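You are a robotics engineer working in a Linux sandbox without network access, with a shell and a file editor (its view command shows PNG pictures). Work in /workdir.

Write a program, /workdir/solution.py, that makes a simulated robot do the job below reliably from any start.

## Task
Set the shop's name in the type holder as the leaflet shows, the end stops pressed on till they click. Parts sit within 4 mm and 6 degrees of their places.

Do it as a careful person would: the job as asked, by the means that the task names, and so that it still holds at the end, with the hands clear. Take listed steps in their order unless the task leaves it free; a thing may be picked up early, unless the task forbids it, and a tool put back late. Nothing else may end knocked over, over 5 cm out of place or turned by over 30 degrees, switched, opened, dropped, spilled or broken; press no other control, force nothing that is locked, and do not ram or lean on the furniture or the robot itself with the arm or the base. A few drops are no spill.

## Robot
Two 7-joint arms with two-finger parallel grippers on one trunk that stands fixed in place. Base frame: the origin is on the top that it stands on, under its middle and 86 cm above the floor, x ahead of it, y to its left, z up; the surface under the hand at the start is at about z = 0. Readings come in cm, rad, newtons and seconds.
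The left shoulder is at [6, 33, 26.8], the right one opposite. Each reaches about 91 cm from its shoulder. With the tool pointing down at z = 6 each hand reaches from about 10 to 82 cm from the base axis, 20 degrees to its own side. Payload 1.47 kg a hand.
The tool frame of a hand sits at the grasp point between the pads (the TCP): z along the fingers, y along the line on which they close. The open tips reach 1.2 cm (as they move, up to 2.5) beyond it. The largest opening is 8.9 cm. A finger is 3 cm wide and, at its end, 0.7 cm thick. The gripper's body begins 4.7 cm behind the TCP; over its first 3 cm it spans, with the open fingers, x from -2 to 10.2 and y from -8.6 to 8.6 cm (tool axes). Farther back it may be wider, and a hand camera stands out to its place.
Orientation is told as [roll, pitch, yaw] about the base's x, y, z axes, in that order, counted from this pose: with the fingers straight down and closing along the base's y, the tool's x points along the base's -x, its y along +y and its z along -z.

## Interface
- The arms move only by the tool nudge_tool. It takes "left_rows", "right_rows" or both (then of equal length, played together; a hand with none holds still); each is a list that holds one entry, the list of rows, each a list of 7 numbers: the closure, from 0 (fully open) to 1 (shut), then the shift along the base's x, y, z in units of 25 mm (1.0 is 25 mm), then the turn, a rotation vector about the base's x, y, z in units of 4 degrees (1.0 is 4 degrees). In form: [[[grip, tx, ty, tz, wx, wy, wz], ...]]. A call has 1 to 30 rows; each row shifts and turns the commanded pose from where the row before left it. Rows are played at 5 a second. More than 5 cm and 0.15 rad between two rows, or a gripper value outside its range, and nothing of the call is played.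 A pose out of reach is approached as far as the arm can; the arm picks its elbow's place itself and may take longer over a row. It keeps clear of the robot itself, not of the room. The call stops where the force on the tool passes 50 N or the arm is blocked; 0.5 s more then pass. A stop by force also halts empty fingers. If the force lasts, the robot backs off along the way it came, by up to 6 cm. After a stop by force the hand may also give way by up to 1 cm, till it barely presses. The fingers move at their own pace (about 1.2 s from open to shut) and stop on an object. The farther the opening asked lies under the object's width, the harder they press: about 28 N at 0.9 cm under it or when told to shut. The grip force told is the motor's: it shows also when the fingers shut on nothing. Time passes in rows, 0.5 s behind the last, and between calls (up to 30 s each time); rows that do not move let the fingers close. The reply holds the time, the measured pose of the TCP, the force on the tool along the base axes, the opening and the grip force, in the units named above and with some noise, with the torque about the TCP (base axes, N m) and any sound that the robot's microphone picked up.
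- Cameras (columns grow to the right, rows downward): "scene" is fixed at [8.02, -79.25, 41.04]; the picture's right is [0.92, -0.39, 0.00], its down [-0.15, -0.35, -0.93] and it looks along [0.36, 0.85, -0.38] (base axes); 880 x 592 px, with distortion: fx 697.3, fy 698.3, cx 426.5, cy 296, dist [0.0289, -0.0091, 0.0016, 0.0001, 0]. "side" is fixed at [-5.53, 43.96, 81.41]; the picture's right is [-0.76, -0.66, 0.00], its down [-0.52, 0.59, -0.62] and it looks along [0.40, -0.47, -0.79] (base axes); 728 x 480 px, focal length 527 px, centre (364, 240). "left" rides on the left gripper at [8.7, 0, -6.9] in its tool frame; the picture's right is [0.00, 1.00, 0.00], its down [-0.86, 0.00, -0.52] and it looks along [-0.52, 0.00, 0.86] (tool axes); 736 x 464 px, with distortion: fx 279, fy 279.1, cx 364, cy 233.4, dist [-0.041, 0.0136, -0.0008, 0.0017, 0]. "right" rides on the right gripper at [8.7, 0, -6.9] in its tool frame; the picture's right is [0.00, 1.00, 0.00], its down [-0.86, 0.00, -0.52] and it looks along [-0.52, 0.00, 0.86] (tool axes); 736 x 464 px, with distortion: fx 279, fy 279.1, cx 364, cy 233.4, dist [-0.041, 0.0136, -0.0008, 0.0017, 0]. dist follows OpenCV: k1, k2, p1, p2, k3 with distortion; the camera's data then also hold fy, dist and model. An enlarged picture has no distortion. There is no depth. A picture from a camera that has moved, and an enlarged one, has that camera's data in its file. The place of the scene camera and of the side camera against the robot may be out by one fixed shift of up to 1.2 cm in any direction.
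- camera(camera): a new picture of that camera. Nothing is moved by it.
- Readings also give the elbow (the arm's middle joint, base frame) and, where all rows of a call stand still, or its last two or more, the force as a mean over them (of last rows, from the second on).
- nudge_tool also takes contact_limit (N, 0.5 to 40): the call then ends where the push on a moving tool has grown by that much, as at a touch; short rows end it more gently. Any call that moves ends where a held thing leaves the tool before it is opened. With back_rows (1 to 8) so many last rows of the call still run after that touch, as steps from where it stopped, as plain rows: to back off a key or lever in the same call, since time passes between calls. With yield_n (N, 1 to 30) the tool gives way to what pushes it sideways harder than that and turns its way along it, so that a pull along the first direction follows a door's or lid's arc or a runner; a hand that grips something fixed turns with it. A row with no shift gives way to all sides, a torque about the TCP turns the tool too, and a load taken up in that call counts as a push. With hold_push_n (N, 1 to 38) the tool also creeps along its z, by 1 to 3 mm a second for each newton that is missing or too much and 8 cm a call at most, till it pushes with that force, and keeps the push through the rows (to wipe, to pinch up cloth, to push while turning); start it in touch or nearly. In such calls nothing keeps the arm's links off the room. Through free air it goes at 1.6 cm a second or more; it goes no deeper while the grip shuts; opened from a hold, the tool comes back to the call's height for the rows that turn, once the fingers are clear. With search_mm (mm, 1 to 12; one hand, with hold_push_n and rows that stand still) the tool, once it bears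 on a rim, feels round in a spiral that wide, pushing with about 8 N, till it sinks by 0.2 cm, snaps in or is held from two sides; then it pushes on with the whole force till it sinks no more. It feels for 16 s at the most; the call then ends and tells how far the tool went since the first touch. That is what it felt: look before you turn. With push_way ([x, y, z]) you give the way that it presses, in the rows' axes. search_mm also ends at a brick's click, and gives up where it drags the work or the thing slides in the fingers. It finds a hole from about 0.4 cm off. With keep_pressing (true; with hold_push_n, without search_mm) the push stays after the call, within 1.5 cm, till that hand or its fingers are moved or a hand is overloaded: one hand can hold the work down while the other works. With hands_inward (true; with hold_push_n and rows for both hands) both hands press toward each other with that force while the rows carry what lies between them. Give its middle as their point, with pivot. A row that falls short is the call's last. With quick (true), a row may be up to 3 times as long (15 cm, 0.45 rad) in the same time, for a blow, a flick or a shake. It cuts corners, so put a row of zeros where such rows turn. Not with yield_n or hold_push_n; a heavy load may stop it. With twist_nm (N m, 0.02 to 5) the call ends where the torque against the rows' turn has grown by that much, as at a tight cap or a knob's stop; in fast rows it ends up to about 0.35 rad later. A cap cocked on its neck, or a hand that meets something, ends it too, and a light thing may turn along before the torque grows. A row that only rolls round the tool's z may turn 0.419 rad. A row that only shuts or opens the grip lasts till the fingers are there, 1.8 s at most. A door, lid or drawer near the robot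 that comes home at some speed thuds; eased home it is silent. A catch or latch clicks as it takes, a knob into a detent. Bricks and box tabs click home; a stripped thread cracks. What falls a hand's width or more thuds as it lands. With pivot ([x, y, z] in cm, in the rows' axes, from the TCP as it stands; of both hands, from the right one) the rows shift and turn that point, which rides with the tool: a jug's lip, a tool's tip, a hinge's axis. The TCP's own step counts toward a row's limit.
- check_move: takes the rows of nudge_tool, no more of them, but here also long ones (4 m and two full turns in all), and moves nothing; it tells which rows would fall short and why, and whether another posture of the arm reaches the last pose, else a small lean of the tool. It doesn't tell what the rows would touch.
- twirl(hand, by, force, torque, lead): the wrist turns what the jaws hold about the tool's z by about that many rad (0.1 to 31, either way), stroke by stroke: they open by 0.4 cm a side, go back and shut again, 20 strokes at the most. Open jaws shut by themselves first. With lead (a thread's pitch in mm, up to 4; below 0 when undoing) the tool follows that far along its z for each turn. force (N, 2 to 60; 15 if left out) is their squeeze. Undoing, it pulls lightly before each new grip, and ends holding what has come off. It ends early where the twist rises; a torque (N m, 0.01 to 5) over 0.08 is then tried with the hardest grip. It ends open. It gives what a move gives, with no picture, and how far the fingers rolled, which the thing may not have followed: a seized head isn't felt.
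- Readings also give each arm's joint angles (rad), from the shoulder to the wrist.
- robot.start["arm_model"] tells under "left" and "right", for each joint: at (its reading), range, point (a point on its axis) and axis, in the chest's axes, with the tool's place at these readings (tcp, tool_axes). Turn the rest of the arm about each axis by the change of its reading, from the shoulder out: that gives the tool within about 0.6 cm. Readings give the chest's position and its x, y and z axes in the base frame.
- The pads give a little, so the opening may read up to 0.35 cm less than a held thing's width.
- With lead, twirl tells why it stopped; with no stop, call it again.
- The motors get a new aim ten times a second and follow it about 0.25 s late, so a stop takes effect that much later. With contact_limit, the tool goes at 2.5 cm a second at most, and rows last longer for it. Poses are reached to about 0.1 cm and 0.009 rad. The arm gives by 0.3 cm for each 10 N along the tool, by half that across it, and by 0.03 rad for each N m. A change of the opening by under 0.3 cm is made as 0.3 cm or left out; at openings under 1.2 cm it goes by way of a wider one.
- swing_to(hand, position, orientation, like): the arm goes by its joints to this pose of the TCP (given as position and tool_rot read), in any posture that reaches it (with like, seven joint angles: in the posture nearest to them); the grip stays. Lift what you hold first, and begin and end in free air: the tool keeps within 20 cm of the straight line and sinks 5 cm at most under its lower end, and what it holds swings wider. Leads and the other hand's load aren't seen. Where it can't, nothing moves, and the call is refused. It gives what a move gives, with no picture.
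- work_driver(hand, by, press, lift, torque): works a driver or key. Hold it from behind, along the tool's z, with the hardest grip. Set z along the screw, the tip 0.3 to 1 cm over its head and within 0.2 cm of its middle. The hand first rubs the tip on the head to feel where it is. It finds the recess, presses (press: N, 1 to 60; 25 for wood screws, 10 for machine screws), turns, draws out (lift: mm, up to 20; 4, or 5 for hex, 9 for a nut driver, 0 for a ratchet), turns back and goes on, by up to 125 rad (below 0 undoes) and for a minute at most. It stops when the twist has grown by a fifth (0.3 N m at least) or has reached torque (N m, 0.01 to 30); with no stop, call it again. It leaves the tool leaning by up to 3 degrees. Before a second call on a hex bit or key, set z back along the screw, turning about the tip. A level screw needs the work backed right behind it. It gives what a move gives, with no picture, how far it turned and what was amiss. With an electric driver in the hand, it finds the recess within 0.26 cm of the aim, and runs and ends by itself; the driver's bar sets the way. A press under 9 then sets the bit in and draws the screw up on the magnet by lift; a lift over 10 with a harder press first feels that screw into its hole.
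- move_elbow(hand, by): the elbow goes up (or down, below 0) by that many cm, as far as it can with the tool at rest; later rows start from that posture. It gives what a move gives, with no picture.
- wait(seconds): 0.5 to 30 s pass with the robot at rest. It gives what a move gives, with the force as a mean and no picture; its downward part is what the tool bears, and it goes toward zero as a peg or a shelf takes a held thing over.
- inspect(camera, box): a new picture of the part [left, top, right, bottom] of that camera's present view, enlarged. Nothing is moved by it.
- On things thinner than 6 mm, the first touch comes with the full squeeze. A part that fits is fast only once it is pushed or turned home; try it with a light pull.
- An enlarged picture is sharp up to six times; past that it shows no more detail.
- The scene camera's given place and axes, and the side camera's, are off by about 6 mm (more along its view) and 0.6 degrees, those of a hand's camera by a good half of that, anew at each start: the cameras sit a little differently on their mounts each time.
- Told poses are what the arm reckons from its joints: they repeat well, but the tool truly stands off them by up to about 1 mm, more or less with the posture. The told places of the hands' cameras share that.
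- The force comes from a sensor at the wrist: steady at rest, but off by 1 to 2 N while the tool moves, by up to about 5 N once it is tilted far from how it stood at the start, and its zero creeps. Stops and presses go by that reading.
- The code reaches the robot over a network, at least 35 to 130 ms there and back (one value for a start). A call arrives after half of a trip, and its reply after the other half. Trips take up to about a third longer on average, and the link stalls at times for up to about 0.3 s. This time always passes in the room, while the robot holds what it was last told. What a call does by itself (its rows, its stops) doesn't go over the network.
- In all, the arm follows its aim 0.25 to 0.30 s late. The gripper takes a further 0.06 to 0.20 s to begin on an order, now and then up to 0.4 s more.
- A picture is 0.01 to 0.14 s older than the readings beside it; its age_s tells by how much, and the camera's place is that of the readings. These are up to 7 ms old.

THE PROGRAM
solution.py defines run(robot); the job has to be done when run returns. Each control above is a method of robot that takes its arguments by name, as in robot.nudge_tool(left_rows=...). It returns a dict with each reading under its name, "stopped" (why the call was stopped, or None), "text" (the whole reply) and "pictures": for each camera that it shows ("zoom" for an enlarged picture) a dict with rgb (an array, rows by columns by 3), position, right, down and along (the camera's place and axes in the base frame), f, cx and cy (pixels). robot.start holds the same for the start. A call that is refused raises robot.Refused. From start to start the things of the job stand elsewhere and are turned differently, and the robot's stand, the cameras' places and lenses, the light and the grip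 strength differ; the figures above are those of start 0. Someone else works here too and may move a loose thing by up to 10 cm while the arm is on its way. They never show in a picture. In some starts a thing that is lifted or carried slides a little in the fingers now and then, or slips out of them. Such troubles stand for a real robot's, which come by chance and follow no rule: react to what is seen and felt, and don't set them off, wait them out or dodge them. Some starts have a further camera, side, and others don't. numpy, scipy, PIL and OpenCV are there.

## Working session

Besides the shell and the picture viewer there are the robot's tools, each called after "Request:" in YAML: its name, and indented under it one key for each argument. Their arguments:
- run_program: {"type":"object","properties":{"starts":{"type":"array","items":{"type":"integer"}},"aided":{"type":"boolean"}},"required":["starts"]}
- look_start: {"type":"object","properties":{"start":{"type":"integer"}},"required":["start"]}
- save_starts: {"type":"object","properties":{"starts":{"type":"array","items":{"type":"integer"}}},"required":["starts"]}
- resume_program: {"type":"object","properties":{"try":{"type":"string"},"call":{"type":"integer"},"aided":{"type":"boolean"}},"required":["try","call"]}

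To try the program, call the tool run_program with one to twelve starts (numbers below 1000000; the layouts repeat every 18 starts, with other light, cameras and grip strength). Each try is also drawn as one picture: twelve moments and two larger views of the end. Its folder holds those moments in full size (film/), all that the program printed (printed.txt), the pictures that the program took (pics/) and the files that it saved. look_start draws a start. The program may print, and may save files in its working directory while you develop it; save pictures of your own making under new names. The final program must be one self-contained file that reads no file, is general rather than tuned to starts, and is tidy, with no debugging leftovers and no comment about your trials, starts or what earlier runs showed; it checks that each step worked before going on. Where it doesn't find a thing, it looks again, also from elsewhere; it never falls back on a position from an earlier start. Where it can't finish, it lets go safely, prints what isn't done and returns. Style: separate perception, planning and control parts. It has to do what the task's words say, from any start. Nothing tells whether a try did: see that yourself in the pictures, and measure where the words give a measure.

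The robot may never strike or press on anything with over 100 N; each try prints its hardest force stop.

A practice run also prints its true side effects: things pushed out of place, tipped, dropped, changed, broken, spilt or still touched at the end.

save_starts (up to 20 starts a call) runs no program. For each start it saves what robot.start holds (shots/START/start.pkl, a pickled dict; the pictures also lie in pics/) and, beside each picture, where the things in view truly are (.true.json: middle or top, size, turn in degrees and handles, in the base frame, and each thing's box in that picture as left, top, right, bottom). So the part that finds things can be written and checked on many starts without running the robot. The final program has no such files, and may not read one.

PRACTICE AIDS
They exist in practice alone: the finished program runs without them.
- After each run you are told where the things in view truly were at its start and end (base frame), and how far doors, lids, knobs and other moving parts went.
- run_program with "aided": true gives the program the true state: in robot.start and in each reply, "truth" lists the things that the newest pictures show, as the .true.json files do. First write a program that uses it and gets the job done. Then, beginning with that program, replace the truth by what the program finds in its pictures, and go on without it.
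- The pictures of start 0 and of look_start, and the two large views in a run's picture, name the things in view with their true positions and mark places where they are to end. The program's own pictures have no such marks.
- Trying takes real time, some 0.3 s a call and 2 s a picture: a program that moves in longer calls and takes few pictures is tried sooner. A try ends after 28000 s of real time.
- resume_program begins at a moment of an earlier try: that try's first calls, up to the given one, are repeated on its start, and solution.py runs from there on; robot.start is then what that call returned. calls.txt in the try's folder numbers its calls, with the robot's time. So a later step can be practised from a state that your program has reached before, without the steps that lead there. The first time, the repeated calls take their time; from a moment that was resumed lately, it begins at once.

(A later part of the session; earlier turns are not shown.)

```bash
cd /workdir && cat src/c_view.py src/e_holder.py; cat exp/dev.py
```

```text
# --------------------------------------------------------------------------
# Perception: pictures, edges and colours
# --------------------------------------------------------------------------

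class View:
    """A picture with its camera, whose axes are right, down and along."""

    def __init__(self, picture, mount_error=None, wood=None, fingers=None, links=None):
        self.wood, self.fingers, self.links = wood, fingers, links
        self.rgb = np.ascontiguousarray(picture["rgb"])
        self.height, self.width = self.rgb.shape[:2]
        self.focal = np.array([picture["f"], picture.get("fy", picture["f"])], float)
        self.centre = np.array([picture["cx"], picture["cy"]], float) - 0.5
        self.dist = np.array(picture.get("dist", np.zeros(5)), float)
        axes = np.column_stack([picture[k] for k in ("right", "down", "along")])
        self.pose = Pose(Rotation.from_matrix(axes).as_matrix(), picture["position"])
        if mount_error is not None:
            self.pose = self.pose @ mount_error
        self._log = None

    @property
    def log(self):
        """Lightly smoothed log colour: edges in it count alike in light and shade."""
        if self._log is None:
            self._log = np.log(cv2.GaussianBlur(self.rgb.astype(np.float32), (0, 0), 0.8) + 12.0)
        return self._log

    def pixels(self, local):
        """Pixels of points given in the camera's own frame."""
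        xy = local[..., :2] / np.maximum(local[..., 2:], 1e-3)
        if self.dist.any():
            k1, k2, p1, p2, k3 = self.dist
            x, y = xy[..., 0], xy[..., 1]
            r2 = np.minimum(x * x + y * y, 4.0)
            gain = 1 + r2 * (k1 + r2 * (k2 + r2 * k3))
            xy = np.stack([x * gain + 2 * p1 * x * y + p2 * (r2 + 2 * x * x),
                           y * gain + p1 * (r2 + 2 * y * y) + 2 * p2 * x * y], -1)
        return xy * self.focal + self.centre

    def project(self, points):
        return self.pixels(self.pose.into(points))

    def rays(self, pixels):
        xy = (np.asarray(pixels, float).reshape(-1, 2) - self.centre) / self.focal
        if self.dist.any():
            xy = cv2.undistortPoints(xy[:, None], np.eye(3), self.dist)[:, 0]
        rays = np.c_[xy, np.ones(len(xy))] @ self.pose.rot.T
        return rays / np.linalg.norm(rays, axis=1, keepdims=True)

    def on_level(self, pixels, height):
        """Where the rays through these pixels meet a level plane."""
        rays = self.rays(pixels)
        reach = (height - self.pose.pos[2]) / np.minimum(rays[:, 2], -1e-3)
        return self.pose.pos + rays * reach[:, None]

    def scale(self, point):
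        """Pixels to a centimetre at this point."""
        return self.focal[0] / max(self.pose.into(point)[2], 1.0)

    def inside(self, pixels, margin=0):
        u, v = pixels[..., 0], pixels[..., 1]
        return (u >= margin) & (u <= self.width - 1 - margin) & (v >= margin) & (v <= self.height - 1 - margin)

    def shows(self, points, margin=2):
        """Whether these points are in the picture and not behind a part of the robot."""
        local, eye = self.pose.into(points), self.pose.pos
        ahead = local[..., 2] > np.maximum(0.55 * np.linalg.norm(local[..., :2], axis=-1), 1.0)
        shown = ahead & self.inside(self.pixels(local), margin)
        shown[shown] = ~(self.fingers.hide(eye, points[shown]) | balls_hide(self.links, eye, points[shown]))
        return shown

    def covered(self, boxes):
        """The pixels in which these boxes (pose, half sizes) show."""
        mask = np.zeros((self.height, self.width), np.uint8)
        for pose, half in boxes:
            corners = self.pose.into(pose.out(CORNERS * half))
            if np.all(corners[:, 2] > 0.45 * np.linalg.norm(corners[:, :2], axis=1)):
                cv2.fillConvexPoly(mask, cv2.convexHull(np.round(self.pixels(corners)).astype(np.int32)), 1)
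        return mask.astype(bool)

    def sample(self, image, pixels):
        """Values of an image of this view at a two-dimensional array of pixels."""
        grid = np.ascontiguousarray(pixels, np.float32)
        return cv2.remap(image, grid, None, cv2.INTER_LINEAR, borderMode=cv2.BORDER_REPLICATE)


def edge_points(segments, spacing):
    """Points along segments [(a, b), ...], with their directions and segment numbers."""
    points, ways, owners = [], [], []
    for k, (a, b) in enumerate(np.asarray(segments, float)):
        count = max(2, int(np.linalg.norm(b - a) / spacing))
        points.append(a + (b - a) * ((np.arange(count) + 0.5) / count)[:, None])
        ways.append(np.tile(unit(b - a), (count, 1)))
        owners.append(np.full(count, k))
    return np.vstack(points), np.vstack(ways), np.concatenate(owners)


def edge_slopes(view, pixels, normals, reach):
    """Colour slope across edges: one row for each pixel, at offsets -reach to reach."""
    offsets = np.arange(-reach - 1, reach + 2)
    across = pixels[:, None] + offsets[None, :, None] * normals[:, None]
    along = normals[:, None, ::-1] * (1.5, -1.5)
    profile = sum(view.sample(view.log, across + k * along) for k in (-1, 0, 1)) / 3
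    return (profile[:, 2:] - profile[:, :-2]) / 2


def peak_offsets(strength, pull=0.0):
    """Offset and height of each row's best peak; pull favours the row's middle."""
    reach = strength.shape[1] // 2
    offsets = np.arange(-reach, reach + 1)
    left, mid, right = strength[:, :-2], strength[:, 1:-1], strength[:, 2:]
    peaks = np.where((mid >= left) & (mid >= right), mid, 0.0)
    best = np.argmax(peaks * np.exp(-pull * (offsets[1:-1] / reach) ** 2), axis=1)
    rows = np.arange(len(best))
    a, b, c = left[rows, best], mid[rows, best], right[rows, best]
    fine = np.clip(0.5 * (c - a) / np.maximum(2 * b - a - c, 1e-6), -0.5, 0.5)
    return offsets[1:-1][best] + fine, peaks[rows, best]


def image_normals(pixels, pixels_ahead):
    way = pixels_ahead - pixels
    way /= np.maximum(np.linalg.norm(way, axis=1, keepdims=True), 1e-9)
    return way[:, ::-1] * (1.0, -1.0)


def gauss_newton(residual, x, prior, spread, soft, rounds=3):
    """Robust least squares; x is held near prior with the given spread."""
    x = np.array(x, float)
    stiffness = np.diag(1.0 / np.asarray(spread, float) ** 2)
    for _ in range(rounds):
        r = residual(x)
        jac = np.column_stack([(residual(x + step) - r) / 1e-4 for step in np.eye(len(x)) * 1e-4])
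        weight = 1.0 / (1.0 + (r / soft) ** 2) / soft ** 2
        x -= np.linalg.solve(jac.T @ (jac * weight[:, None]) + stiffness,
                             jac.T @ (weight * r) + stiffness @ (x - prior))
    return x


def fit_edges(views, outline, x, spread, reaches, strength, floor, tolerance=2.0):
    """Moves the parameters x till a model's edges lie on those of the pictures.

    outline(x, k) gives the edge points for view k in its camera's frame, their directions and
    whether each is in sight. strength(slopes, k) rates a colour slope as an edge. Returns x and
    the share of points that ended within tolerance (pixels) of an edge.
    """
    prior, share = np.array(x, float), 0.0
    for reach in reaches:
        found, in_sight = [], 0
        for k, view in enumerate(views):
            points, ways, seen = outline(x, k)
            pixels = view.pixels(points)
            normals = image_normals(pixels, view.pixels(points + 0.01 * ways))
            offsets, height = peak_offsets(strength(edge_slopes(view, pixels, normals, reach), k), 0.7)
            seen = seen & view.inside(pixels, 3) & (points[:, 2] > 1.0)
            good = seen & (height > floor)
            in_sight += seen.sum()
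            found.append((good, normals[good], (pixels + offsets[:, None] * normals)[good]))

        def residual(trial):
            return np.concatenate([np.sum((views[k].pixels(outline(trial, k)[0][good]) - at) * normals, 1)
                                   for k, (good, normals, at) in enumerate(found)])

        if sum(len(f[1]) for f in found) < 8:
            return np.array(x, float), 0.0
        x = gauss_newton(residual, x, prior, spread, max(0.8, reach / 4))
        share = np.sum(np.abs(residual(x)) < tolerance) / in_sight
    return x, share


def fit_mount_error(views, openings):
    """How a hand's camera sits off its told place, from pictures of the empty fingers."""
    models = []
    for opening in openings:
        tip, half = finger_tip(opening), opening / 2
        segments = np.array([((1.556, half + 0.685, tip - 0.5), (1.556, half + 0.685, tip - 1.4)),
                             ((1.456, half + 0.55, tip - 0.11), (1.456, half + 0.3, tip - 0.11)),
                             ((1.1, half, tip - 0.1), (-1.1, half, tip - 0.1)),
                             ((-1.5, half, tip - 0.6), (-1.5, half, tip - 2.8))])
        segments[0] = segments[0, ::-1]
        mirrored = segments[:, ::-1] * (1, -1, 1)
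        models.append(edge_points(np.vstack([segments, mirrored]), 0.08)[:2])

    def outline(x, k):
        camera = CAMERA_MOUNT @ Pose().nudged(x)
        points, ways = models[k]
        return camera.into(points), ways @ camera.rot, np.ones(len(points), bool)

    x, share = fit_edges(views, outline, np.zeros(6), [0.3] * 3 + [0.007] * 3, (75, 50, 25, 12, 6, 4, 4),
                         lambda slopes, k: -slopes.mean(2), 0.06)
    return Pose().nudged(x) @ Pose(turn(EX * FINGER_FIT_BIAS)), share


# --------------------------------------------------------------------------
# Perception: the bench's layout
# --------------------------------------------------------------------------

class Plan:
    """Views laid over one another on a level plane, seen from above; rows run along x, columns along y."""

    CELL = 0.2

    def __init__(self, views, x_range, y_range, blockers=None, ignored=()):
        self.views, self.origin = views, np.array([x_range[0], y_range[0]], float)
        self.xy = np.stack(np.meshgrid(np.arange(*x_range, self.CELL), np.arange(*y_range, self.CELL), indexing="ij"), -1)
        self.colours = [Colours(view, 0.9, ignored) for view in views]
        coarse = np.dstack([self.xy[::5, ::5], np.full(self.xy[::5, ::5].shape[:2], 1.3)])
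        self.weights = []
        for view in views:
            shown = view.shows(coarse, 6)
            if blockers is not None:
                shown &= ~blockers.hide(view.pose.pos, coarse)
            sight = view.pose.pos - coarse
            steep = sight[..., 2] / np.linalg.norm(sight, axis=2)
            weight = cv2.erode(shown.astype(np.float32), np.ones((3, 3))) * np.clip(2.5 * steep - 1.2, 0, 1)
            self.weights.append(np.kron(weight, np.ones((5, 5)))[:self.xy.shape[0], :self.xy.shape[1]])
        self.seen = sum(self.weights)

    def share(self, material, height, doubt=0.05):
        """For each cell, the share of the views that show this material there."""
        points = np.dstack([self.xy, np.full(self.xy.shape[:2], height)])
        total = sum(weight * view.sample(getattr(colours, material).astype(np.float32), view.project(points))
                    for view, colours, weight in zip(self.views, self.colours, self.weights))
        return (total / (self.seen + doubt)).astype(np.float32)

    def disc(self, radius):
        size = 2 * int(round(radius / self.CELL)) + 1
        return cv2.getStructuringElement(cv2.MORPH_ELLIPSE, (size, size))

    def rectangles(self, mask, size):
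        """Poses of the patches that are rectangles of about this size, the best fit first."""
        found = []
        for contour in cv2.findContours(mask, cv2.RETR_EXTERNAL, cv2.CHAIN_APPROX_NONE)[0]:
            corners = cv2.boxPoints(cv2.minAreaRect(contour))[:, ::-1] * self.CELL + self.origin
            sides = sorted((corners[1] - corners[0], corners[2] - corners[1]), key=np.linalg.norm, reverse=True)
            misfit = np.abs(np.linalg.norm(sides, axis=1) - size).max()
            if misfit < 2.5:
                found.append((misfit, flat_pose(*corners.mean(0), math.atan2(sides[0][1], sides[0][0]))))
        return [pose for _, pose in sorted(found, key=lambda item: item[0])]


def find_leaflet(views):
    """The middle of the leaflet's front edge: a long straight border with wood before it and paper behind."""
    plan = Plan(views, (28, 80), (-62, 62))
    paper, wood = plan.share("pale", 0.0), plan.share("wood", 0.0)
    middle = np.array(paper.shape[::-1]) / 2
    depth, length = int(2.0 / plan.CELL), int(2 * LEAFLET_HALF_WIDTH / plan.CELL)
    best = (0.25, None)
    for degrees in np.arange(-30.0, 30.5, 1.5):
        warp = cv2.getRotationMatrix2D(tuple(middle), degrees, 1.0)
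        behind, before = (cv2.warpAffine(image, warp, paper.shape[::-1]) for image in (paper - wood, wood - paper))
        behind = np.minimum(*(cv2.blur(behind, (1, k * depth), anchor=(0, 0)) for k in (1, 5)))
        before = cv2.blur(before, (1, depth), anchor=(0, depth - 1))
        score = cv2.blur(np.minimum(behind, before), (length, 1), borderType=cv2.BORDER_CONSTANT)
        _, value, _, at = cv2.minMaxLoc(score)
        if value > best[0]:
            column, row = cv2.invertAffineTransform(warp) @ (*at, 1.0)
            best = (value, flat_pose(*(plan.origin + np.array([row, column]) * plan.CELL), -math.radians(degrees)))
    return best[1]


def find_trays(plan):
    felt = (plan.share("felt", TRAY_FLOOR) > 0.45).astype(np.uint8)
    felt = cv2.morphologyEx(cv2.morphologyEx(felt, cv2.MORPH_OPEN, plan.disc(0.4)), cv2.MORPH_CLOSE, plan.disc(0.6))
    return plan.rectangles(felt, 2 * TRAY_HALF - 1.2)


def find_holder(plan):
    """The holder's rough pose; which way round it lies is left open."""
    steel = (plan.share("grey", HOLDER_FLOOR) > 0.5).astype(np.uint8)
    steel = cv2.morphologyEx(cv2.morphologyEx(steel, cv2.MORPH_CLOSE, plan.disc(0.6)), cv2.MORPH_OPEN, plan.disc(1.0))
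    return next(iter(plan.rectangles(steel, 2 * HOLDER_HALF)), None)


def find_spots(plan, heights=(1.0, 1.6, 2.2, 3.4)):
    """Places that may hold a piece, as (place, whether it is black, strength), the surest first."""
    disc = plan.disc(0.8).astype(np.float32)
    layers = [(height, material == "black", cv2.filter2D(plan.share(material, height, 0.3), -1, disc / disc.sum()))
              for height in heights for material in ("brass", "black")]
    scores = np.array([layer / (0.42 if dark else 0.2) for _, dark, layer in layers])
    best, spots = scores.max(0), []
    while best.max() > 1.0 and len(spots) < 30:
        row, column = np.unravel_index(best.argmax(), best.shape)
        height, dark, _ = layers[scores[:, row, column].argmax()]
        near = np.linalg.norm(plan.xy - plan.xy[row, column], axis=2)
        weight = np.maximum(best - 0.5 * best[row, column], 0) * (near < 1.5)
        middle = np.tensordot(weight, plan.xy, 2) / weight.sum()
        spots.append((np.r_[middle, height], dark, best[row, column]))
        best[np.linalg.norm(plan.xy - middle, axis=2) < 2.3] = 0
    return spots


def find_bare_spots(plan):
    """Places (x, y) with plain bench top all round."""
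    disc = plan.disc(4.5).astype(np.float32)
    wood = cv2.filter2D(plan.share("wood", 0.0), -1, disc / disc.sum(), borderType=cv2.BORDER_CONSTANT)
    return plan.xy[::10, ::10][wood[::10, ::10] > 0.8]


def rectangle(half, z):
    """The four sides of a level rectangle, counter-clockwise from above."""
    a, b = half
    corners = np.array([(-a, -b, z), (a, -b, z), (a, b, z), (-a, b, z)])
    return np.stack([corners, np.roll(corners, -1, 0)], 1)


def fit_holder(views, guess, slack, blockers=None):
    """The holder's pose from the outline of its steel top against the wood, and how well it fits."""
    points, ways, _ = edge_points(rectangle(HOLDER_HALF, HOLDER_FLOOR - 0.05), 0.12)
    placed = guess.out(points)
    seen = [view.shows(placed) & (blockers is None or ~blockers.hide(view.pose.pos, placed)) for view in views]

    def outline(x, k):
        pose = views[k].pose.inv() @ flat_pose(*x)
        return pose.out(points), ways @ pose.rot.T, seen[k]

    scale = max(view.scale(guess.pos) for view in views)
    reaches = [int(max(4, slack * scale * k)) for k in (1.0, 0.6, 0.3, 0.1)] + [4]
    x, share = fit_edges(views, outline, [*guess.pos[:2], heading(guess), 0.0], [slack, slack, slack / 6, 0.03],
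                         reaches, lambda slopes, k: slopes[..., 2] - slopes[..., 0], 0.02)
    return flat_pose(*x), share


def label_darkness(view, holder, side):
    """How much darker the middle of one long side is than its ends; None if the view doesn't show it."""
    x, z = np.meshgrid(np.linspace(-10.5, 10.5, 85), np.linspace(0.6, 1.7, 6))
    points = holder.out(np.dstack([x, np.full(x.shape, side * HOLDER_HALF[1]), z]))
    shown, middle, ends = view.shows(points), np.abs(x) < 5.0, np.abs(x) > 7.5
    if side * unit(holder.into(view.pose.pos))[1] < 0.3 or min(shown[middle].mean(), shown[ends].mean()) < 0.3:
        return None
    light = view.sample(view.log[..., 0], view.project(points))
    return np.percentile(light[shown & ends], 30) - np.percentile(light[shown & middle], 30)


def label_votes(views, holder):
    """Evidence that the label is on the holder's -y side; below zero if it is on the other."""
    shades = [[shade for view in views if (shade := label_darkness(view, holder, side)) is not None] for side in (-1, 1)]
    return sum(sign * (np.median(seen) - 0.22) for sign, seen in zip((1, -1), shades) if seen)


# ---------------- development wrapper (never part of the final program) ----------------
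import pickle, time, traceback, re
np.set_printoptions(precision=2,suppress=True,linewidth=200)
_print=print
class Dev: rig=None; n=0; pic=0; truth={}; job=None; last=None
def print(*a,**k):
    with open('out.txt','a') as f: _print('[%d t%.0f]'%(Dev.n,Dev.rig.state['t'] if Dev.rig else 0),*a,**k,file=f)
    if a and isinstance(a[0],str) and a[0].startswith(('Setback','Not set','The name')): _print(*a)
def dev_wrap(cls,name,after=None,before=None):
    old=getattr(cls,name)
    def new(self,*a,**k):
        if before: before(self,*a,**k)
        r=old(self,*a,**k)
        if after: after(self,r,*a,**k)
        return r
    setattr(cls,name,new)
def dev_call(self,r,control,**k):
    Dev.n+=1
    for t in r.get('truth') or []: Dev.truth[(t['name'],tuple(t['centre']))]=t
    if control in('camera','inspect'): Dev.last=r.get('truth'); Dev.pic=Dev.n; return
    h=k.get('hand') or ('left' if 'left_rows' in k else 'right')
    opts={a:b for a,b in k.items() if a in('contact_limit','hold_push_n','search_mm')}
    extra=[l for l in r['text'].split('\n') if not re.match(r'(t|left_|right_|chest)[\w ]*:',l) and l.strip()] if 'search_mm' in k else ''
    tl=self.tool(h)
    print('   ',control[:5],h[0],opts or '',tl.pos,'F',np.array(r[h+'_wrist_force']),'op',r[h+'_opening'],r[h+'_gripper_force'],r['stopped'] or '',r.get('heard') or '',extra or '')
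dev_wrap(Rig,'_call',dev_call,lambda self,*a,**k:setattr(Dev,'rig',self))
def dev_truth(pos):
    if not Dev.last: return ''
    t=min(Dev.last,key=lambda t:np.linalg.norm(t['centre']-pos))
    return '| truth %s err %s yaw %s tilt %s'%(t['name'],pos-t['centre'],t['yaw'],t['tilt'])
def dev_pose(p,name): return '%s yaw %.1f tilt %.1f %s'%(p.pos,math.degrees(heading(p)),math.degrees(math.acos(max(-1,min(1,p.rot[2,2])))),dev_truth(p.out(EZ*(0 if name==STOP else .1))))
dev_wrap(Reading,'__init__',lambda s,r,sights,*a:print('  reading',len(sights),s.name,'share %.2f margin %.1f'%(s.share,s.margin),s.sure,dev_pose(s.pose,s.name)))
dev_wrap(Scout,'read',lambda s,r,p:print('READ',p in s.bench.pieces,p.name,p.sure,'IN SLOT' if p.slot else '',dev_pose(p.pose,p.name)))
dev_wrap(Scout,'calibrate',lambda s,r,h:print('CALIB',h,s.rig.mount_error[h].pos,turn_vector(s.rig.mount_error[h].rot)*1000))
dev_wrap(Scout,'survey',lambda s,r,**k:print('SURVEYED',[p.name+'?'*(not p.sure) for p in s.bench.loose()],len(s.bench.trays),len(s.bench.bare_spots)),lambda s,**k:print('SURVEY',k))
dev_wrap(Scout,'_locate_holder',lambda s,r,h:print('HOLDER',s.bench.holder and (s.bench.holder.pos,math.degrees(heading(s.bench.holder)))))
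dev_wrap(Scout,'holder_from',lambda s,r,h,p:print('  holder here',r is not s.bench.holder,r.into(p)-s.bench.holder.into(p),'%.2f'%math.degrees(heading(r)-heading(s.bench.holder))))
_track=track_piece
Dev.tracks=[]
def track_piece(sight,pose,name,slack,freedom,axes):
    r=_track(sight,pose,name,slack,freedom,axes); Dev.tracks.append((sight,pose,axes,r)); return r
def dev_refit(s,r,h,p,*a,**k):
    T,Dev.tracks=Dev.tracks,[]
    if not T: print('  refit',p.name,'no hull'); return
    sight,pose,axes,_=T[0]; v=sight.view; q=r or T[-1][3][0]; share=max(t[3][1] for t in T); half=p.half
    print('  refit','held' if len(T)>1 else '',p.name,r is not None,'share',np.array([t[3][1] for t in T]),'moved',(q.pos-pose.pos)@axes,np.degrees(turn_vector(q.rot@pose.rot.T))@axes,dev_pose(q,p.name))
    if len(T)>1: pickle.dump(dict(jpg=cv2.imencode('.png',v.rgb)[1],view={k:x for k,x in v.__dict__.items() if k in('wood','focal','centre','dist','links')},cam=(v.pose.rot,v.pose.pos),fingers=v.fingers.__dict__,pose=(pose.rot,pose.pos),axes=axes,name=p.name,truth=Dev.last),open('held_%04d.pkl'%Dev.n,'wb'))
    im=np.ascontiguousarray(v.rgb[:,:,::-1]); pts,_,seen=piece_edges(sight,q,half,p.name)
    for x in v.project(q.out(pts*(half-BEVEL)))[seen]: cv2.circle(im,tuple(int(round(c)) for c in np.clip(x,-999,999)),1,(0,0,255),-1)
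    cv2.putText(im,'%d %s %.2f'%(Dev.n,p.name,share),(140,30),0,.9,(255,255,0),2); cv2.imwrite('fit_%04d.jpg'%Dev.n,im[:,130:610])
dev_wrap(Scout,'refit',dev_refit)
_fme=fit_mount_error
def fit_mount_error(v,o):
    r=_fme(v,o); print('  calib share %.2f'%r[1],r[0].pos,turn_vector(r[0].rot)*1000); return r
def dev_move(s,m):
    a,c=m.piece.pose@m.grasp.pose,m.target@m.grasp.pose
    print('MOVE',m.piece.name,m.hand,m.piece.pose.pos,'up',m.piece.pose.rot[2],'->','slot' if m.slot else 'stage',m.target.pos,'ax%d op%.1f cost %.1f tilt %.0f/%.0f'%(m.grasp.axis,m.grasp.opening,m.grasp.cost,np.degrees(np.arccos(min(1,-a.rot[2,2]))),np.degrees(np.arccos(min(1,-c.rot[2,2])))),'cpu %.0f'%time.process_time())
dev_wrap(Handling,'carry_out',None,dev_move)
def dev_load(s,r,*a,**k):
    if s.piece is not None and s.bench.holder is not None:
        p=s.bench.holder.inv()@s._pose()
        if abs(p.pos[1])<2 and p.pos[2]<6: print('      piece in holder',p.pos-EZ*(HOLDER_FLOOR+s.piece.half[2]))
dev_wrap(Handling,'_check_load',dev_load)
_least=least_drop
def least_drop(*a):
    r=_least(*a); print('  drop',r); return r
dev_wrap(Space,'route',lambda s,r,*a,**k:r is None and print('   no route'))
dev_wrap(Rig,'swing',lambda s,r,h,q:s.stands_in(h,q) or print('   swing','astray' if r else 'refused',q,s.joints(h)))
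_fh=fit_holder
def fit_holder(*a,**k):
    r=_fh(*a,**k); print('  holder share %.2f'%r[1]); return r
_lv=label_votes
def label_votes(*a,**k):
    r=_lv(*a,**k); print('  label votes %.2f'%r); return r
_sp=shows_piece
def shows_piece(sight,pose,name):
    r=_sp(sight,pose,name); v=sight.view
    m=face_patch(sight,pose,body_half(STOP)[2],sight.colours.brass|sight.colours.wood,(0.8,0.8),0.1).mean() if name==STOP else letter_match(sight,pose,name,0.24)
    print('  shows',name,r,'%.2f'%m,dev_truth(pose.out(EZ*(0 if name==STOP else .1))))
    im=np.ascontiguousarray(v.rgb[:,:,::-1]); cv2.putText(im,'%d %s %.2f'%(Dev.n,name,m),(140,30),0,.9,(255,255,0),2); cv2.imwrite('set_%04d.jpg'%Dev.n,im)
    return r
_succeeds=Job.succeeds
def dev_succeeds(self,action,*a):
    def logged(*a):
        try: action(*a)
        except Setback: raise
        except Exception: print(traceback.format_exc()); _print('TROUBLE',traceback.format_exc()[-200:]); raise
    return _succeeds(self,logged,*a)
Job.succeeds=dev_succeeds
def dev_checkpoint(s,slot):
    rig=s.rig; tr=s.troubles; s.troubles=None; keep=rig.robot,rig.state; rig.robot=None; rig.state={k:v for k,v in rig.state.items() if k!='pictures'}
    views=rig.first_views; rig.first_views={h:View.__new__(View) for h in HANDS}
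    for h in HANDS: rig.first_views[h].__dict__={k:v for k,v in views[h].__dict__.items() if k not in('rgb','_log')}
    import sys,types
    m=sys.modules.setdefault(Job.__module__,types.ModuleType(Job.__module__)); m.__dict__.update({k:v for k,v in globals().items() if isinstance(v,type)})
    try: pickle.dump(s,open('job_%04d.pkl'%Dev.n,'wb'))
    except Exception as e: print('pickle',e)
    rig.robot,rig.state=keep; rig.first_views=views; s.troubles=tr
dev_wrap(Job,'step',None,dev_checkpoint)
class DevUnpickler(pickle.Unpickler):
    def find_class(self,m,n): return globals()[n] if n in globals() and isinstance(globals()[n],type) and not m.startswith(('numpy','scipy','builtins')) else super().find_class(m,n)
def run(robot):
    try:
        if RESUME:
            import base64,io,zlib
            job=DevUnpickler(io.BytesIO(zlib.decompress(base64.b64decode(RESUME[1])))).load(); job.rig.robot=robot; job.troubles=(Setback,robot.Refused,ValueError,cv2.error); Dev.n=RESUME[0]; Dev.rig=job.rig
            job.run.__func__(job)
        else: Job(robot).run()
    except Exception:
        print(traceback.format_exc()); _print('CRASH',traceback.format_exc()[-300:])
    print('END cpu %.0f'%time.process_time())
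```

```bash
cd /workdir && cat src/f_pieces.py src/d_colour.py
```

```text
# --------------------------------------------------------------------------
# Perception: the pose and the name of a piece
# --------------------------------------------------------------------------

RIM_WAYS = np.array([(math.cos(a), math.sin(a)) for a in np.arange(32) * math.pi / 16])
BEVEL = 0.038
BOX_TURNS = np.round(Rotation.create_group("O").as_matrix())


def box_edge_model():
    """Points on the edges of the box of half size 1, their directions and the normals of their two faces."""
    points, ways, faces = [], [], []
    for axis, a, b in itertools.product(range(3), (-1, 1), (-1, 1)):
        way, first, second = np.roll(np.eye(3), -axis, axis=0)
        for along in np.linspace(-0.85, 0.85, 12):
            points.append(along * way + a * first + b * second)
            ways.append(way)
            faces.append((a * first, b * second))
    return np.array(points), np.array(ways), np.array(faces)


EDGE_POINTS, EDGE_WAYS, EDGE_FACES = box_edge_model()


class Sight:
    """A close view of one piece, with the outline of its patch of brass or black; hull is None without one.

    reach tells how far the patch goes in each direction, cut where it runs into one of the ignored boxes.
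    """

    def __init__(self, view, place, dark, blockers, ignored=()):
        self.view, self.blockers = view, blockers
        self.scale = view.scale(place)
        self.colours = Colours(view, 1.8 if dark else 1.0, ignored)
        self.hull = self._patch(self.colours.black if dark else self.colours.brass, view.project(place), dark)
        if self.hull is not None:
            self.middle = (self.hull.min(0) + self.hull.max(0)) / 2
            self.reach = (self.hull @ RIM_WAYS.T).max(0)
            border = cv2.dilate(self.colours.ignored.astype(np.uint8), np.ones((9, 9), np.uint8))
            columns, rows = self.hull[(self.hull @ RIM_WAYS.T).argmax(0)].astype(int).T
            self.cut = border[rows, columns] > 0

    def _patch(self, mask, pixel, dark):
        size = int(self.scale * (0.3 if dark else 0.02)) | 1
        mask = cv2.morphologyEx(mask.astype(np.uint8), cv2.MORPH_OPEN, np.ones((size, size), np.uint8))
        _, labels = cv2.connectedComponents(cv2.dilate(mask, np.ones((5, 5), np.uint8)))
        points, labels = np.c_[columns, rows].astype(np.float32), labels[rows, columns]
        close = np.linalg.norm(points - pixel, axis=1) < 1.3 * self.scale
        if close.sum() < 0.25 * self.scale ** 2:
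            return None
        main = labels == np.bincount(labels[close]).argmax()
        core = points[main & (np.linalg.norm(points - pixel, axis=1) < 2.2 * self.scale)]
        away = np.linalg.norm(points - (core.min(0) + core.max(0)) / 2, axis=1) / self.scale
        strays = np.isin(labels, np.unique(labels[away > 2.1])) & ~main
        return cv2.convexHull(points[(away < 2.1) & ~strays & (main | (not dark))])[:, 0].astype(float)

    def shows(self, points):
        return self.view.shows(points) & ~self.blockers.hide(self.view.pose.pos, points)


def meeting_point(sights, prior):
    """Where the rays through the middles of the patches meet."""
    matrix, target = np.eye(3) * 0.01, prior * 0.01
    for sight in sights:
        ray = sight.view.rays(sight.middle)[0]
        across = np.eye(3) - np.outer(ray, ray)
        matrix, target = matrix + across, target + across @ sight.view.pose.pos
    return np.linalg.solve(matrix, target)


def boxes_from_outlines(sights, place, size_spread):
    """The few boxes (pose, half sizes) that best explain the outlines, tried from many orientations."""
    leans = [(0, 0, 0)] + [(0.45 * math.cos(a), 0.45 * math.sin(a), 0) for a in np.arange(6) * math.pi / 3]
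    starts = [turn_vector(turn(lean) @ yaw(k * math.pi / 8)) for lean in leans for k in range(4)]
    x = np.array([(*place, *start, 1.0, 1.0, 1.0) for start in starts])
    prior, stiffness = x.copy(), np.diag(1 / np.array([0.3] * 3 + [3.0] * 3 + [size_spread] * 3) ** 2)

    def misfits(trials):
        rots = Rotation.from_rotvec(trials[:, 3:6]).as_matrix()
        corners = np.einsum("nij,nkj->nki", rots, CORNERS * trials[:, None, 6:]) + trials[:, None, :3]
        beyond = np.hstack([((s.view.project(corners) @ RIM_WAYS.T).max(1) - s.reach) / s.scale for s in sights])
        return np.where(np.hstack([s.cut for s in sights]), np.minimum(beyond, 0), beyond)

    for soft in np.geomspace(0.2, 0.06, 22):
        trials = x[:, None] + np.vstack([np.zeros(9), np.eye(9) * 0.003])
        values = misfits(trials.reshape(-1, 9)).reshape(len(x), 10, -1)
        r, jac = values[:, 0], (values[:, 1:] - values[:, :1]) / 0.003
        weighted = jac / (soft ** 2 + r ** 2)[:, None]
        slope = weighted @ r[..., None] + stiffness @ (x - prior)[..., None]
        x = x - np.linalg.solve(weighted @ np.swapaxes(jac, 1, 2) + stiffness + 5 * np.eye(9), slope)[..., 0]
    boxes = []
    for best in x[np.argsort(np.log1p((misfits(x) / 0.06) ** 2).sum(1))]:
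        pose = Pose(turn(best[3:6]), best[:3])
        if all(np.abs(other.rot.T @ pose.rot).max(1).min() < 0.99 for other, _ in boxes):
            boxes.append((pose, best[6:]))
    return boxes[:3]


@functools.cache
def glyph_image(name, step, extent):
    """A letter as seen from straight ahead; rows run up y."""
    size = 2 * np.round(np.array(extent) / step).astype(int) + 1
    image = np.zeros(size[::-1] * 8, np.uint8)
    lines = [np.round((np.array(line) / step + size / 2) * 8 - 0.5).astype(np.int32) for line in STROKES[name]]
    cv2.polylines(image, lines, False, 255, int(round(8 * STROKE_WIDTH / step)))
    return cv2.resize(image, tuple(size), interpolation=cv2.INTER_AREA).astype(np.float32) / 255


@functools.cache
def glyph_edges(name):
    """Points (x, y) on a letter's outline and their directions."""
    image = (glyph_image(name, 0.01, (1.2, 1.2)) > 0.5).astype(np.uint8)
    rings = [ring[:, 0] / 100 - 1.2 for ring in cv2.findContours(image, cv2.RETR_LIST, cv2.CHAIN_APPROX_NONE)[0]]
    ways = [np.roll(ring, -5, 0) - np.roll(ring, 5, 0) for ring in rings]
    return np.vstack(rings)[::16], unit_rows(np.vstack(ways)[::16])


def piece_edges(sight, pose, half, name):
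    """A piece's edge points as shares of its half sizes, their directions and which of them this sight shows."""
    points, ways, eye = EDGE_POINTS * half, EDGE_WAYS, pose.into(sight.view.pose.pos)
    seen = np.einsum("pfi,pi->pf", EDGE_FACES, unit_rows(eye - points)).max(1) > 0.05
    if name == STOP:
        points[points[:, 2] > STOP_SEAM, 1] *= 0.96
    elif name is not None and eye[2] > half[2] + 1:
        outline, along = glyph_edges(name)
        for level in half[2] + np.array([0.0, 0.5, 1.0]) * RELIEF:
            through = (points + (eye - points) * ((level - points[:, 2:]) / (eye[2] - points[:, 2:])))[:, :2]
            seen &= np.linalg.norm(through[:, None] - outline, axis=2).min(1) > 0.11
        points = np.vstack([points, np.c_[outline, np.full(len(outline), half[2] + RELIEF + BEVEL)]])
        ways = np.vstack([ways, np.c_[along, np.zeros(len(along))]])
        seen = np.r_[seen, np.full(len(outline), facing(sight, pose, half) > 0.4)]
        points[len(EDGE_POINTS):, :2] *= half[:2] / (half[:2] - BEVEL)
    return points / half, ways, seen & sight.shows(pose.out(points))


def fit_box(sights, pose, half, name=None, slack=0.15, size_spread=0.001, shift_spread=0.05, freedom=np.ones(6),
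            axes=np.eye(3)):
    """A box moved till its edges lie on those of the pictures, each of which may be out by a small shift.

    freedom scales how far it may shift along and turn about the given axes. Returns its pose, its half
    sizes and the share of its edges that was found.
    """
    models = [piece_edges(sight, pose, half, name) for sight in sights]
    to_camera = [sight.view.pose.inv() for sight in sights]

    def moved(x):
        return pose.nudged(np.r_[axes @ x[:3], axes @ x[3:6]])

    def outline(x, k):
        points, ways, seen = models[k]
        placed = to_camera[k] @ moved(x)
        return placed.out(points * (x[6:9] - BEVEL)) + (*x[9 + 2 * k:11 + 2 * k], 0.0), ways @ placed.rot.T, seen

    scale = np.mean([sight.scale for sight in sights])
    reaches = [max(4, int(slack * scale * k)) for k in (1.0, 0.7, 0.45, 0.3)] + [4]
    spread = [*(slack * np.asarray(freedom)), *[size_spread] * 3, *[shift_spread] * 2 * len(sights)]
    x, share = fit_edges([sight.view for sight in sights], outline, np.r_[np.zeros(6), half, np.zeros(2 * len(sights))],
                         spread, reaches, lambda slopes, k: np.linalg.norm(slopes, axis=2), 0.025, 0.04 * scale)
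    return moved(x), x[6:9], share


def track_piece(sight, pose, name, slack, freedom, axes):
    """The pose of a known piece that lies within slack of this one, from one sight, and how well it fits."""
    fit = functools.partial(fit_box, [sight], half=body_half(name), name=name, shift_spread=0.01, freedom=freedom, axes=axes)
    pose = max((fit(pose, slack=reach) for reach in (slack / 2, slack)), key=lambda found: found[2])[0]
    pose, _, share = fit(pose, slack=0.1)
    return pose, share


def facing(sight, pose, half):
    """The cosine of the angle under which a sight sees the +z face of a box."""
    return unit(pose.into(sight.view.pose.pos) - EZ * half[2])[2]


def face_patch(sight, pose, level, image, extent, step):
    """An image on the plane z = level of a pose, as seen from straight ahead; rows run up y."""
    x, y = np.meshgrid(*(np.arange(-round(e / step), round(e / step) + 1) * step for e in extent))
    points = pose.out(np.dstack([x, y, np.full(x.shape, level)]))
    return sight.view.sample(image.astype(np.float32), sight.view.project(points))


def face_sights(sights, pose, half):
    """The sights that show the +z face of a box, each with a weight."""
    points = pose.out([(0.7 * x * half[0], 0.7 * y * half[1], half[2] + 0.05) for x in (-1, 0, 1) for y in (-1, 0, 1)])
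    turned_to = [(sight, min(1.0, (facing(sight, pose, half) - 0.2) / 0.35)) for sight in sights]
    return [(sight, weight * np.clip(3 * sight.shows(points).mean() - 1.5, 0, 1))
            for sight, weight in turned_to if weight > 0]


def letter_match(sight, pose, name, leeway=0.16):
    """How well a letter, the right way up, matches the face of a piece at about this pose."""
    extent = (round(WIDTHS[name] / 2 - 0.04, 2), 1.0)
    patch = face_patch(sight, pose, body_half(name)[2] + RELIEF, sight.view.log[..., 1], np.add(extent, leeway), 0.04)
    return cv2.matchTemplate(patch, glyph_image(name, 0.04, extent), cv2.TM_CCOEFF_NORMED).max()


def letter_scores(shown, pose, half):
    """How well each letter, the right way up, explains the +z face of a box."""
    scores = dict.fromkeys(STROKES, 0.0)
    trust = min(1.0, sum(weight for _, weight in shown)) / max(sum(weight for _, weight in shown), 1e-6)
    for sight, weight in shown:
        bare = face_patch(sight, pose, half[2], sight.colours.brass, 0.8 * half[:2], 0.1).mean()
        for name in STROKES:
            match = letter_match(sight, pose.shifted(pose.rot[:, 2] * (half - body_half(name))[2]), name) * (bare < 0.85)
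            scores[name] += trust * weight * 20 * (match - 0.45)
    return scores


def shows_piece(sight, pose, name):
    """Whether a sight shows this piece face up within a few millimetres of a pose."""
    if name == STOP:
        return face_patch(sight, pose, body_half(STOP)[2], sight.colours.brass | sight.colours.wood, (0.8, 0.8), 0.1).mean() < 0.3
    return letter_match(sight, pose, name, 0.24) > 0.55


def stop_marks(shown, pose, half):
    """Evidence for a hole in the +z face of a box, and for a seam across that face on its +y side."""
    hole = seam = 0.0
    for sight, weight in shown:
        patch = face_patch(sight, pose, half[2], sight.view.log[..., 1], (0.8, 0.8), 0.02)
        radius = np.hypot(*np.meshgrid(*[np.linspace(-0.8, 0.8, 81)] * 2))
        around = np.percentile(patch[(radius > 0.5) & (radius < 0.7)], 30)
        hole += weight * np.clip((around - np.percentile(patch[radius < 0.28], 40)) / 0.06 - 2, -2, 5)
        ridge = np.abs(np.convolve(patch.mean(1), (-1, -1, 2, 2, -1, -1), "same"))[4:-4] / 4
        line = ridge[np.abs(np.linspace(-0.72, 0.72, 73) - STOP_SEAM) < 0.11].max()
        seam += weight * np.clip(line / (np.percentile(ridge, 70) + 0.002) / 1.5 - 2, -1, 3)
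    return hole, seam


class Reading:
    """What a piece is and how it lies, from all its sights.

    share tells how well its box fits. sure is False while the face that settles its name or its way up
    has not been seen; wanted is then the direction from which that face would show.
    """

    def __init__(self, sights, place, dark):
        boxes = boxes_from_outlines(sights, meeting_point(sights, place), 0.02 if dark else 0.1)
        fits = [fit_box(sights, *box, size_spread=0.015 if dark else 0.1) for box in boxes]
        pose, half, self.share = max(fits, key=lambda fit: fit[2])
        turned = [(pose @ Pose(rot), np.abs(rot.T) @ half) for rot in BOX_TURNS]
        shown = [face_sights(sights, *box) for box in turned]
        options = self._stop_options(turned, shown) if dark else self._letter_options(turned, shown)
        options = [(score - 0.8 * np.log1p(((turned[k][1] - body_half(name)) / 0.025) ** 2).sum(), name, k)
                   for score, name, k in options]
        score, self.name, best = max(options)
        pose = turned[best][0]
        rival = max(s for s, name, k in options if name != self.name or not self._same(pose, turned[k][0]))
        seen = sum(weight for _, weight in shown[best])
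        self.margin = score - rival
        self.sure = self.margin > 2.0 and (dark or (seen > 0.4 and score > 0))
        self.wanted = pose.rot[:, 2] * (-1 if dark else 1)
        self.pose, _, self.share = fit_box(sights, pose, body_half(self.name), self.name, 0.12)

    def _same(self, pose, other):
        """Whether two orientations agree; a near-square outline is settled later, in the grip."""
        axes = np.diag(pose.rot.T @ other.rot)
        return axes[2] > 0.5 and (self.name in (STOP, "O") or axes[1] > 0.5
                                  or (axes[1] < -0.5 and self.name in SAME_UPSIDE_DOWN))

    @staticmethod
    def _letter_options(turned, shown):
        return [(score, name, k) for k, box in enumerate(turned) for name, score in letter_scores(shown[k], *box).items()]

    @staticmethod
    def _stop_options(turned, shown):
        holes, seams = np.array([stop_marks(sights, *box) for sights, box in zip(shown, turned)]).T
        ups, normals = (np.array([pose.rot[:, axis] for pose, _ in turned]) for axis in (1, 2))
        return [(holes[normals @ top < -0.5].mean() + seams[ups @ top > 0.5].sum(), STOP, k)
                for k, top in enumerate(normals)]


def log_colours(view, blur):
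    log = np.log(cv2.GaussianBlur(view.rgb.astype(np.float32), (0, 0), blur) + 3.0)
    return log[..., 0] - log[..., 1], log[..., 1] - log[..., 2], log[..., 1]


def wood_tint(view):
    """The bench top's colour in this camera, as log red over green and log green over blue."""
    red, yellow, light = (channel[:view.height // 2] for channel in log_colours(view, 1.0))
    wooden = (red > 0.06) & (yellow > 0.12) & (red + light < 5.52)
    wooden &= light >= np.median(light[wooden])
    return np.array([np.median(red[wooden]), np.median(yellow[wooden])])


class Colours:
    """A view's materials, told by how much redder, yellower and lighter than the bench top they are.

    Brass and black are left out where the ignored boxes show.
    """

    def __init__(self, view, blur, ignored=()):
        red, yellow, light = log_colours(view, blur)
        red, yellow = red - view.wood[0], yellow - view.wood[1]
        wooden = (np.abs(red + 0.03) < 0.15) & (np.abs(yellow) < 0.14)
        light = light - np.percentile(light[wooden] if wooden.mean() > 0.01 else light, 75)
        self.light, self.yellow = light, yellow
        self.pale = (red + yellow < -0.27 * view.wood.sum()) & (red < -0.02)
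        self.wood = wooden & (light > -1.0) & ~self.pale
        self.felt = (red < -0.22) & (yellow > -0.25) & (yellow < 0.05) & (light > -1.9) & (light < -0.25)
        self.brass = (yellow > 0.16) & (yellow > 0.3 + 1.1 * red)
        bluish = (yellow < -0.21 + 0.3 * red) & (red > -0.22) & (light < -0.7)
        self.black = ((light < -1.62) | bluish) & ~self.felt & ~self.brass
        self.ignored = view.covered(ignored)
        self.brass, self.black = self.brass & ~self.ignored, self.black & ~self.ignored
        self.grey = (red > -0.27) & (red < -0.06) & (yellow < -0.14 * view.wood[1] / 0.32) & ~self.felt & (light > -1.3)
```

```bash
cd /workdir && ls runs/ | tail -22; ls runs/021_start8 | head -30; cat lg.sh; grep -n "CALIB\|calib\|HOLDER\|holder share\|holder here" runs/021_start8/out.txt | head -60; cat exp/t_hf.py
```

```text
015_start0
016_start0
016_start1
017_start0
018_start2
018_start3
018_start4
018_start5
018_start6
018_start7
019_start0
020_start7
021_start10
021_start11
021_start12
021_start13
021_start14
021_start15
021_start16
021_start17
021_start8
021_start9
calls.txt
film
film.png
fit_0137.jpg
fit_0146.jpg
fit_0193.jpg
fit_0199.jpg
fit_0274.jpg
fit_0281.jpg
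fit_0298.jpg
fit_0304.jpg
fit_0323.jpg
fit_0329.jpg
fit_0375.jpg
fit_0381.jpg
fit_0395.jpg
fit_0401.jpg
fit_0415.jpg
fit_0421.jpg
fit_0437.jpg
fit_0447.jpg
fit_0461.jpg
fit_0469.jpg
fit_0484.jpg
fit_0490.jpg
fit_0531.jpg
fit_0537.jpg
fit_0549.jpg
fit_0555.jpg
fit_0571.jpg
#!/bin/bash
# lg.sh RUNDIR FROM TO [width] : log without plain swings / grips
awk -v a=$2 -v b=$3 '{n=substr($1,2)+0} n>=a&&n<=b' runs/$1/out.txt | grep -vE '^\[[0-9]+ t[0-9]+\]     swing [lr] .* [0-9.]+  +$' | sed -E "s/stopped in row ([0-9]+) \([a-z]+ hand\): /r\1 /; s/the force on the tool changed.*/TOUCH/; s/; the commanded pose.*//; s/'contact_limit'/cl/; s/'hold_push_n'/push/; s/'search_mm'/s/; s/ t[0-9]+\]/]/; s/  +/ /g; s/truth (letter )?//; s/ type err/ e/" | cut -c1-${4:-170}
6:[8 t20]   calib share 0.98 [ 0.18 -0.22 -0.23] [7.22 5.95 1.37]
7:[8 t20] CALIB left [ 0.18 -0.22 -0.23] [7.22 5.95 1.37]
12:[15 t29]   calib share 0.98 [0.22 0.06 0.18] [ 0.22  0.89 -7.28]
13:[15 t29] CALIB right [0.22 0.06 0.18] [ 0.22  0.89 -7.28]
28:[38 t72]   holder share 0.98
30:[38 t72] HOLDER (array([22.34,  0.94,  0.  ]), -163.04594992892424)
128:[147 t280]   holder share 0.00
156:[184 t353]   holder share 0.94
158:[184 t353] HOLDER (array([22.38,  0.97,  0.  ]), -163.079929943895)
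175:[200 t388]   holder share 0.00
176:[200 t388]   holder here False [0. 0. 0.] 0.00
213:[240 t468]   holder share 0.94
215:[240 t468] HOLDER (array([22.33,  0.93,  0.  ]), -163.06815744010657)
275:[305 t604]   holder share 0.97
276:[305 t604]   holder here True [ 0.05 -0.02  0.25] -0.11
306:[330 t665]   holder share 0.00
334:[366 t735]   holder share 0.96
336:[366 t735] HOLDER (array([22.32,  0.95,  0.  ]), -163.07787340844865)
353:[382 t771]   holder share 0.00
354:[382 t771]   holder here False [0. 0. 0.] 0.00
379:[402 t814]   holder share 1.00
380:[402 t814]   holder here True [-0.   -0.05  0.09] 0.12
407:[422 t867]   holder share 1.00
408:[422 t867]   holder here True [-0.   -0.05  0.25] -0.06
484:[491 t1003]   holder share 0.00
525:[538 t1097]   holder share 0.00
526:[538 t1097]   holder here False [0. 0. 0.] 0.00
549:[556 t1132]   holder share 0.00
550:[556 t1132]   holder here False [0. 0. 0.] 0.00
579:[578 t1179]   holder share 0.98
580:[578 t1179]   holder here True [-0.   -0.05  0.09] 0.08
628:[619 t1260]   holder share 1.00
629:[619 t1260]   holder here True [ 0.   -0.04  0.24] -0.05
658:[643 t1312]   holder share 0.30
699:[690 t1413]   holder share 0.34
700:[690 t1413]   holder here False [0. 0. 0.] 0.00
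783:[764 t1561]   holder share 1.00
784:[764 t1561]   holder here True [ 0.04 -0.07  0.05] 0.01
exec(open('/workdir/exp/base.py').read())
import re
SL=leaflet_slots(); R=[]
for f in sorted(glob.glob(sys.argv[1]+'/out.txt')):
    cur=None
    for l in open(f):
        if m:=re.search(r'MOVE (.+?) (left|right) .*-> (slot|stage)',l): cur=dict(f=f[5:8]+'/'+f.split('start')[1][:-8],n=l.split()[0][1:],name=m[1],hand=m[2][0],off=None,P=[],s=0); R.append(cur); continue
        if not cur: continue
        if m:=re.search(r'holder share (\S+)',l): cur.setdefault('share',float(m[1]))
        if m:=re.search(r'holder here (\w+) \[(.*)\] (\S+)',l): cur['off']=np.array(m[2].split(),float); cur['ok']=m[1]; cur['yaw']=float(m[3])
        if m:=re.search(r'piece in holder \[(.*)\]',l): cur['P'].append(np.array(m[1].split(),float))
        if 'search_mm' in l: cur['s']+=1
        if 'shows' in l or 'Setback' in l: cur=None
X=[];Y=[]
for c in R:
    if c['off'] is None or not c['P'] or c['P'][-1][2]>0.8: continue
    p=c['P'][-1]; s=min(SL,key=lambda s:abs(s.x-p[0])+9*(s.name!=c['name'])); e=p[0]-s.x
    c['e']=e; X.append((-c['off'][0],e,s.x,c['s'],-c['off'][1],p[1],c['share'],c['off'][2],c['name']==STOP))
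    if np.abs(c['off']).max()>0.25 or c['share']<.8: print(c['f'],c['n'],c['name'],c['hand'],c['ok'],c['share'],c['off'],c['yaw'],'end x %.2f y %.2f z %.2f'%(e,p[1],p[2]),'s',c['s'])
X=np.array(X); print(len(X),'off std',X[:,[0,4,7]].std(0),'mean',X[:,[0,4,7]].mean(0),'searches',np.mean(X[X[:,8]==0,3]>0))
m=(X[:,8]==0)&(X[:,2]>-4.5); print('x: end std %.3f mean %.3f  end-off std %.3f corr %.2f'%(X[m,1].std(),X[m,1].mean(),(X[m,1]-X[m,0]).std(),np.corrcoef(X[m,0],X[m,1])[0,1]))
m=X[:,8]==1; print('stop x: end std %.3f end-off %.3f; y: end %.3f end-off %.3f'%(X[m,1].std(),(X[m,1]-X[m,0]).std(),X[m,5].std(),(X[m,5]-X[m,4]).std()))
m=(X[:,8]==0)&(X[:,3]>0); print('searched y: end std %.3f end-off %.3f'%(X[m,5].std(),(X[m,5]-X[m,4]).std()),m.sum())
```

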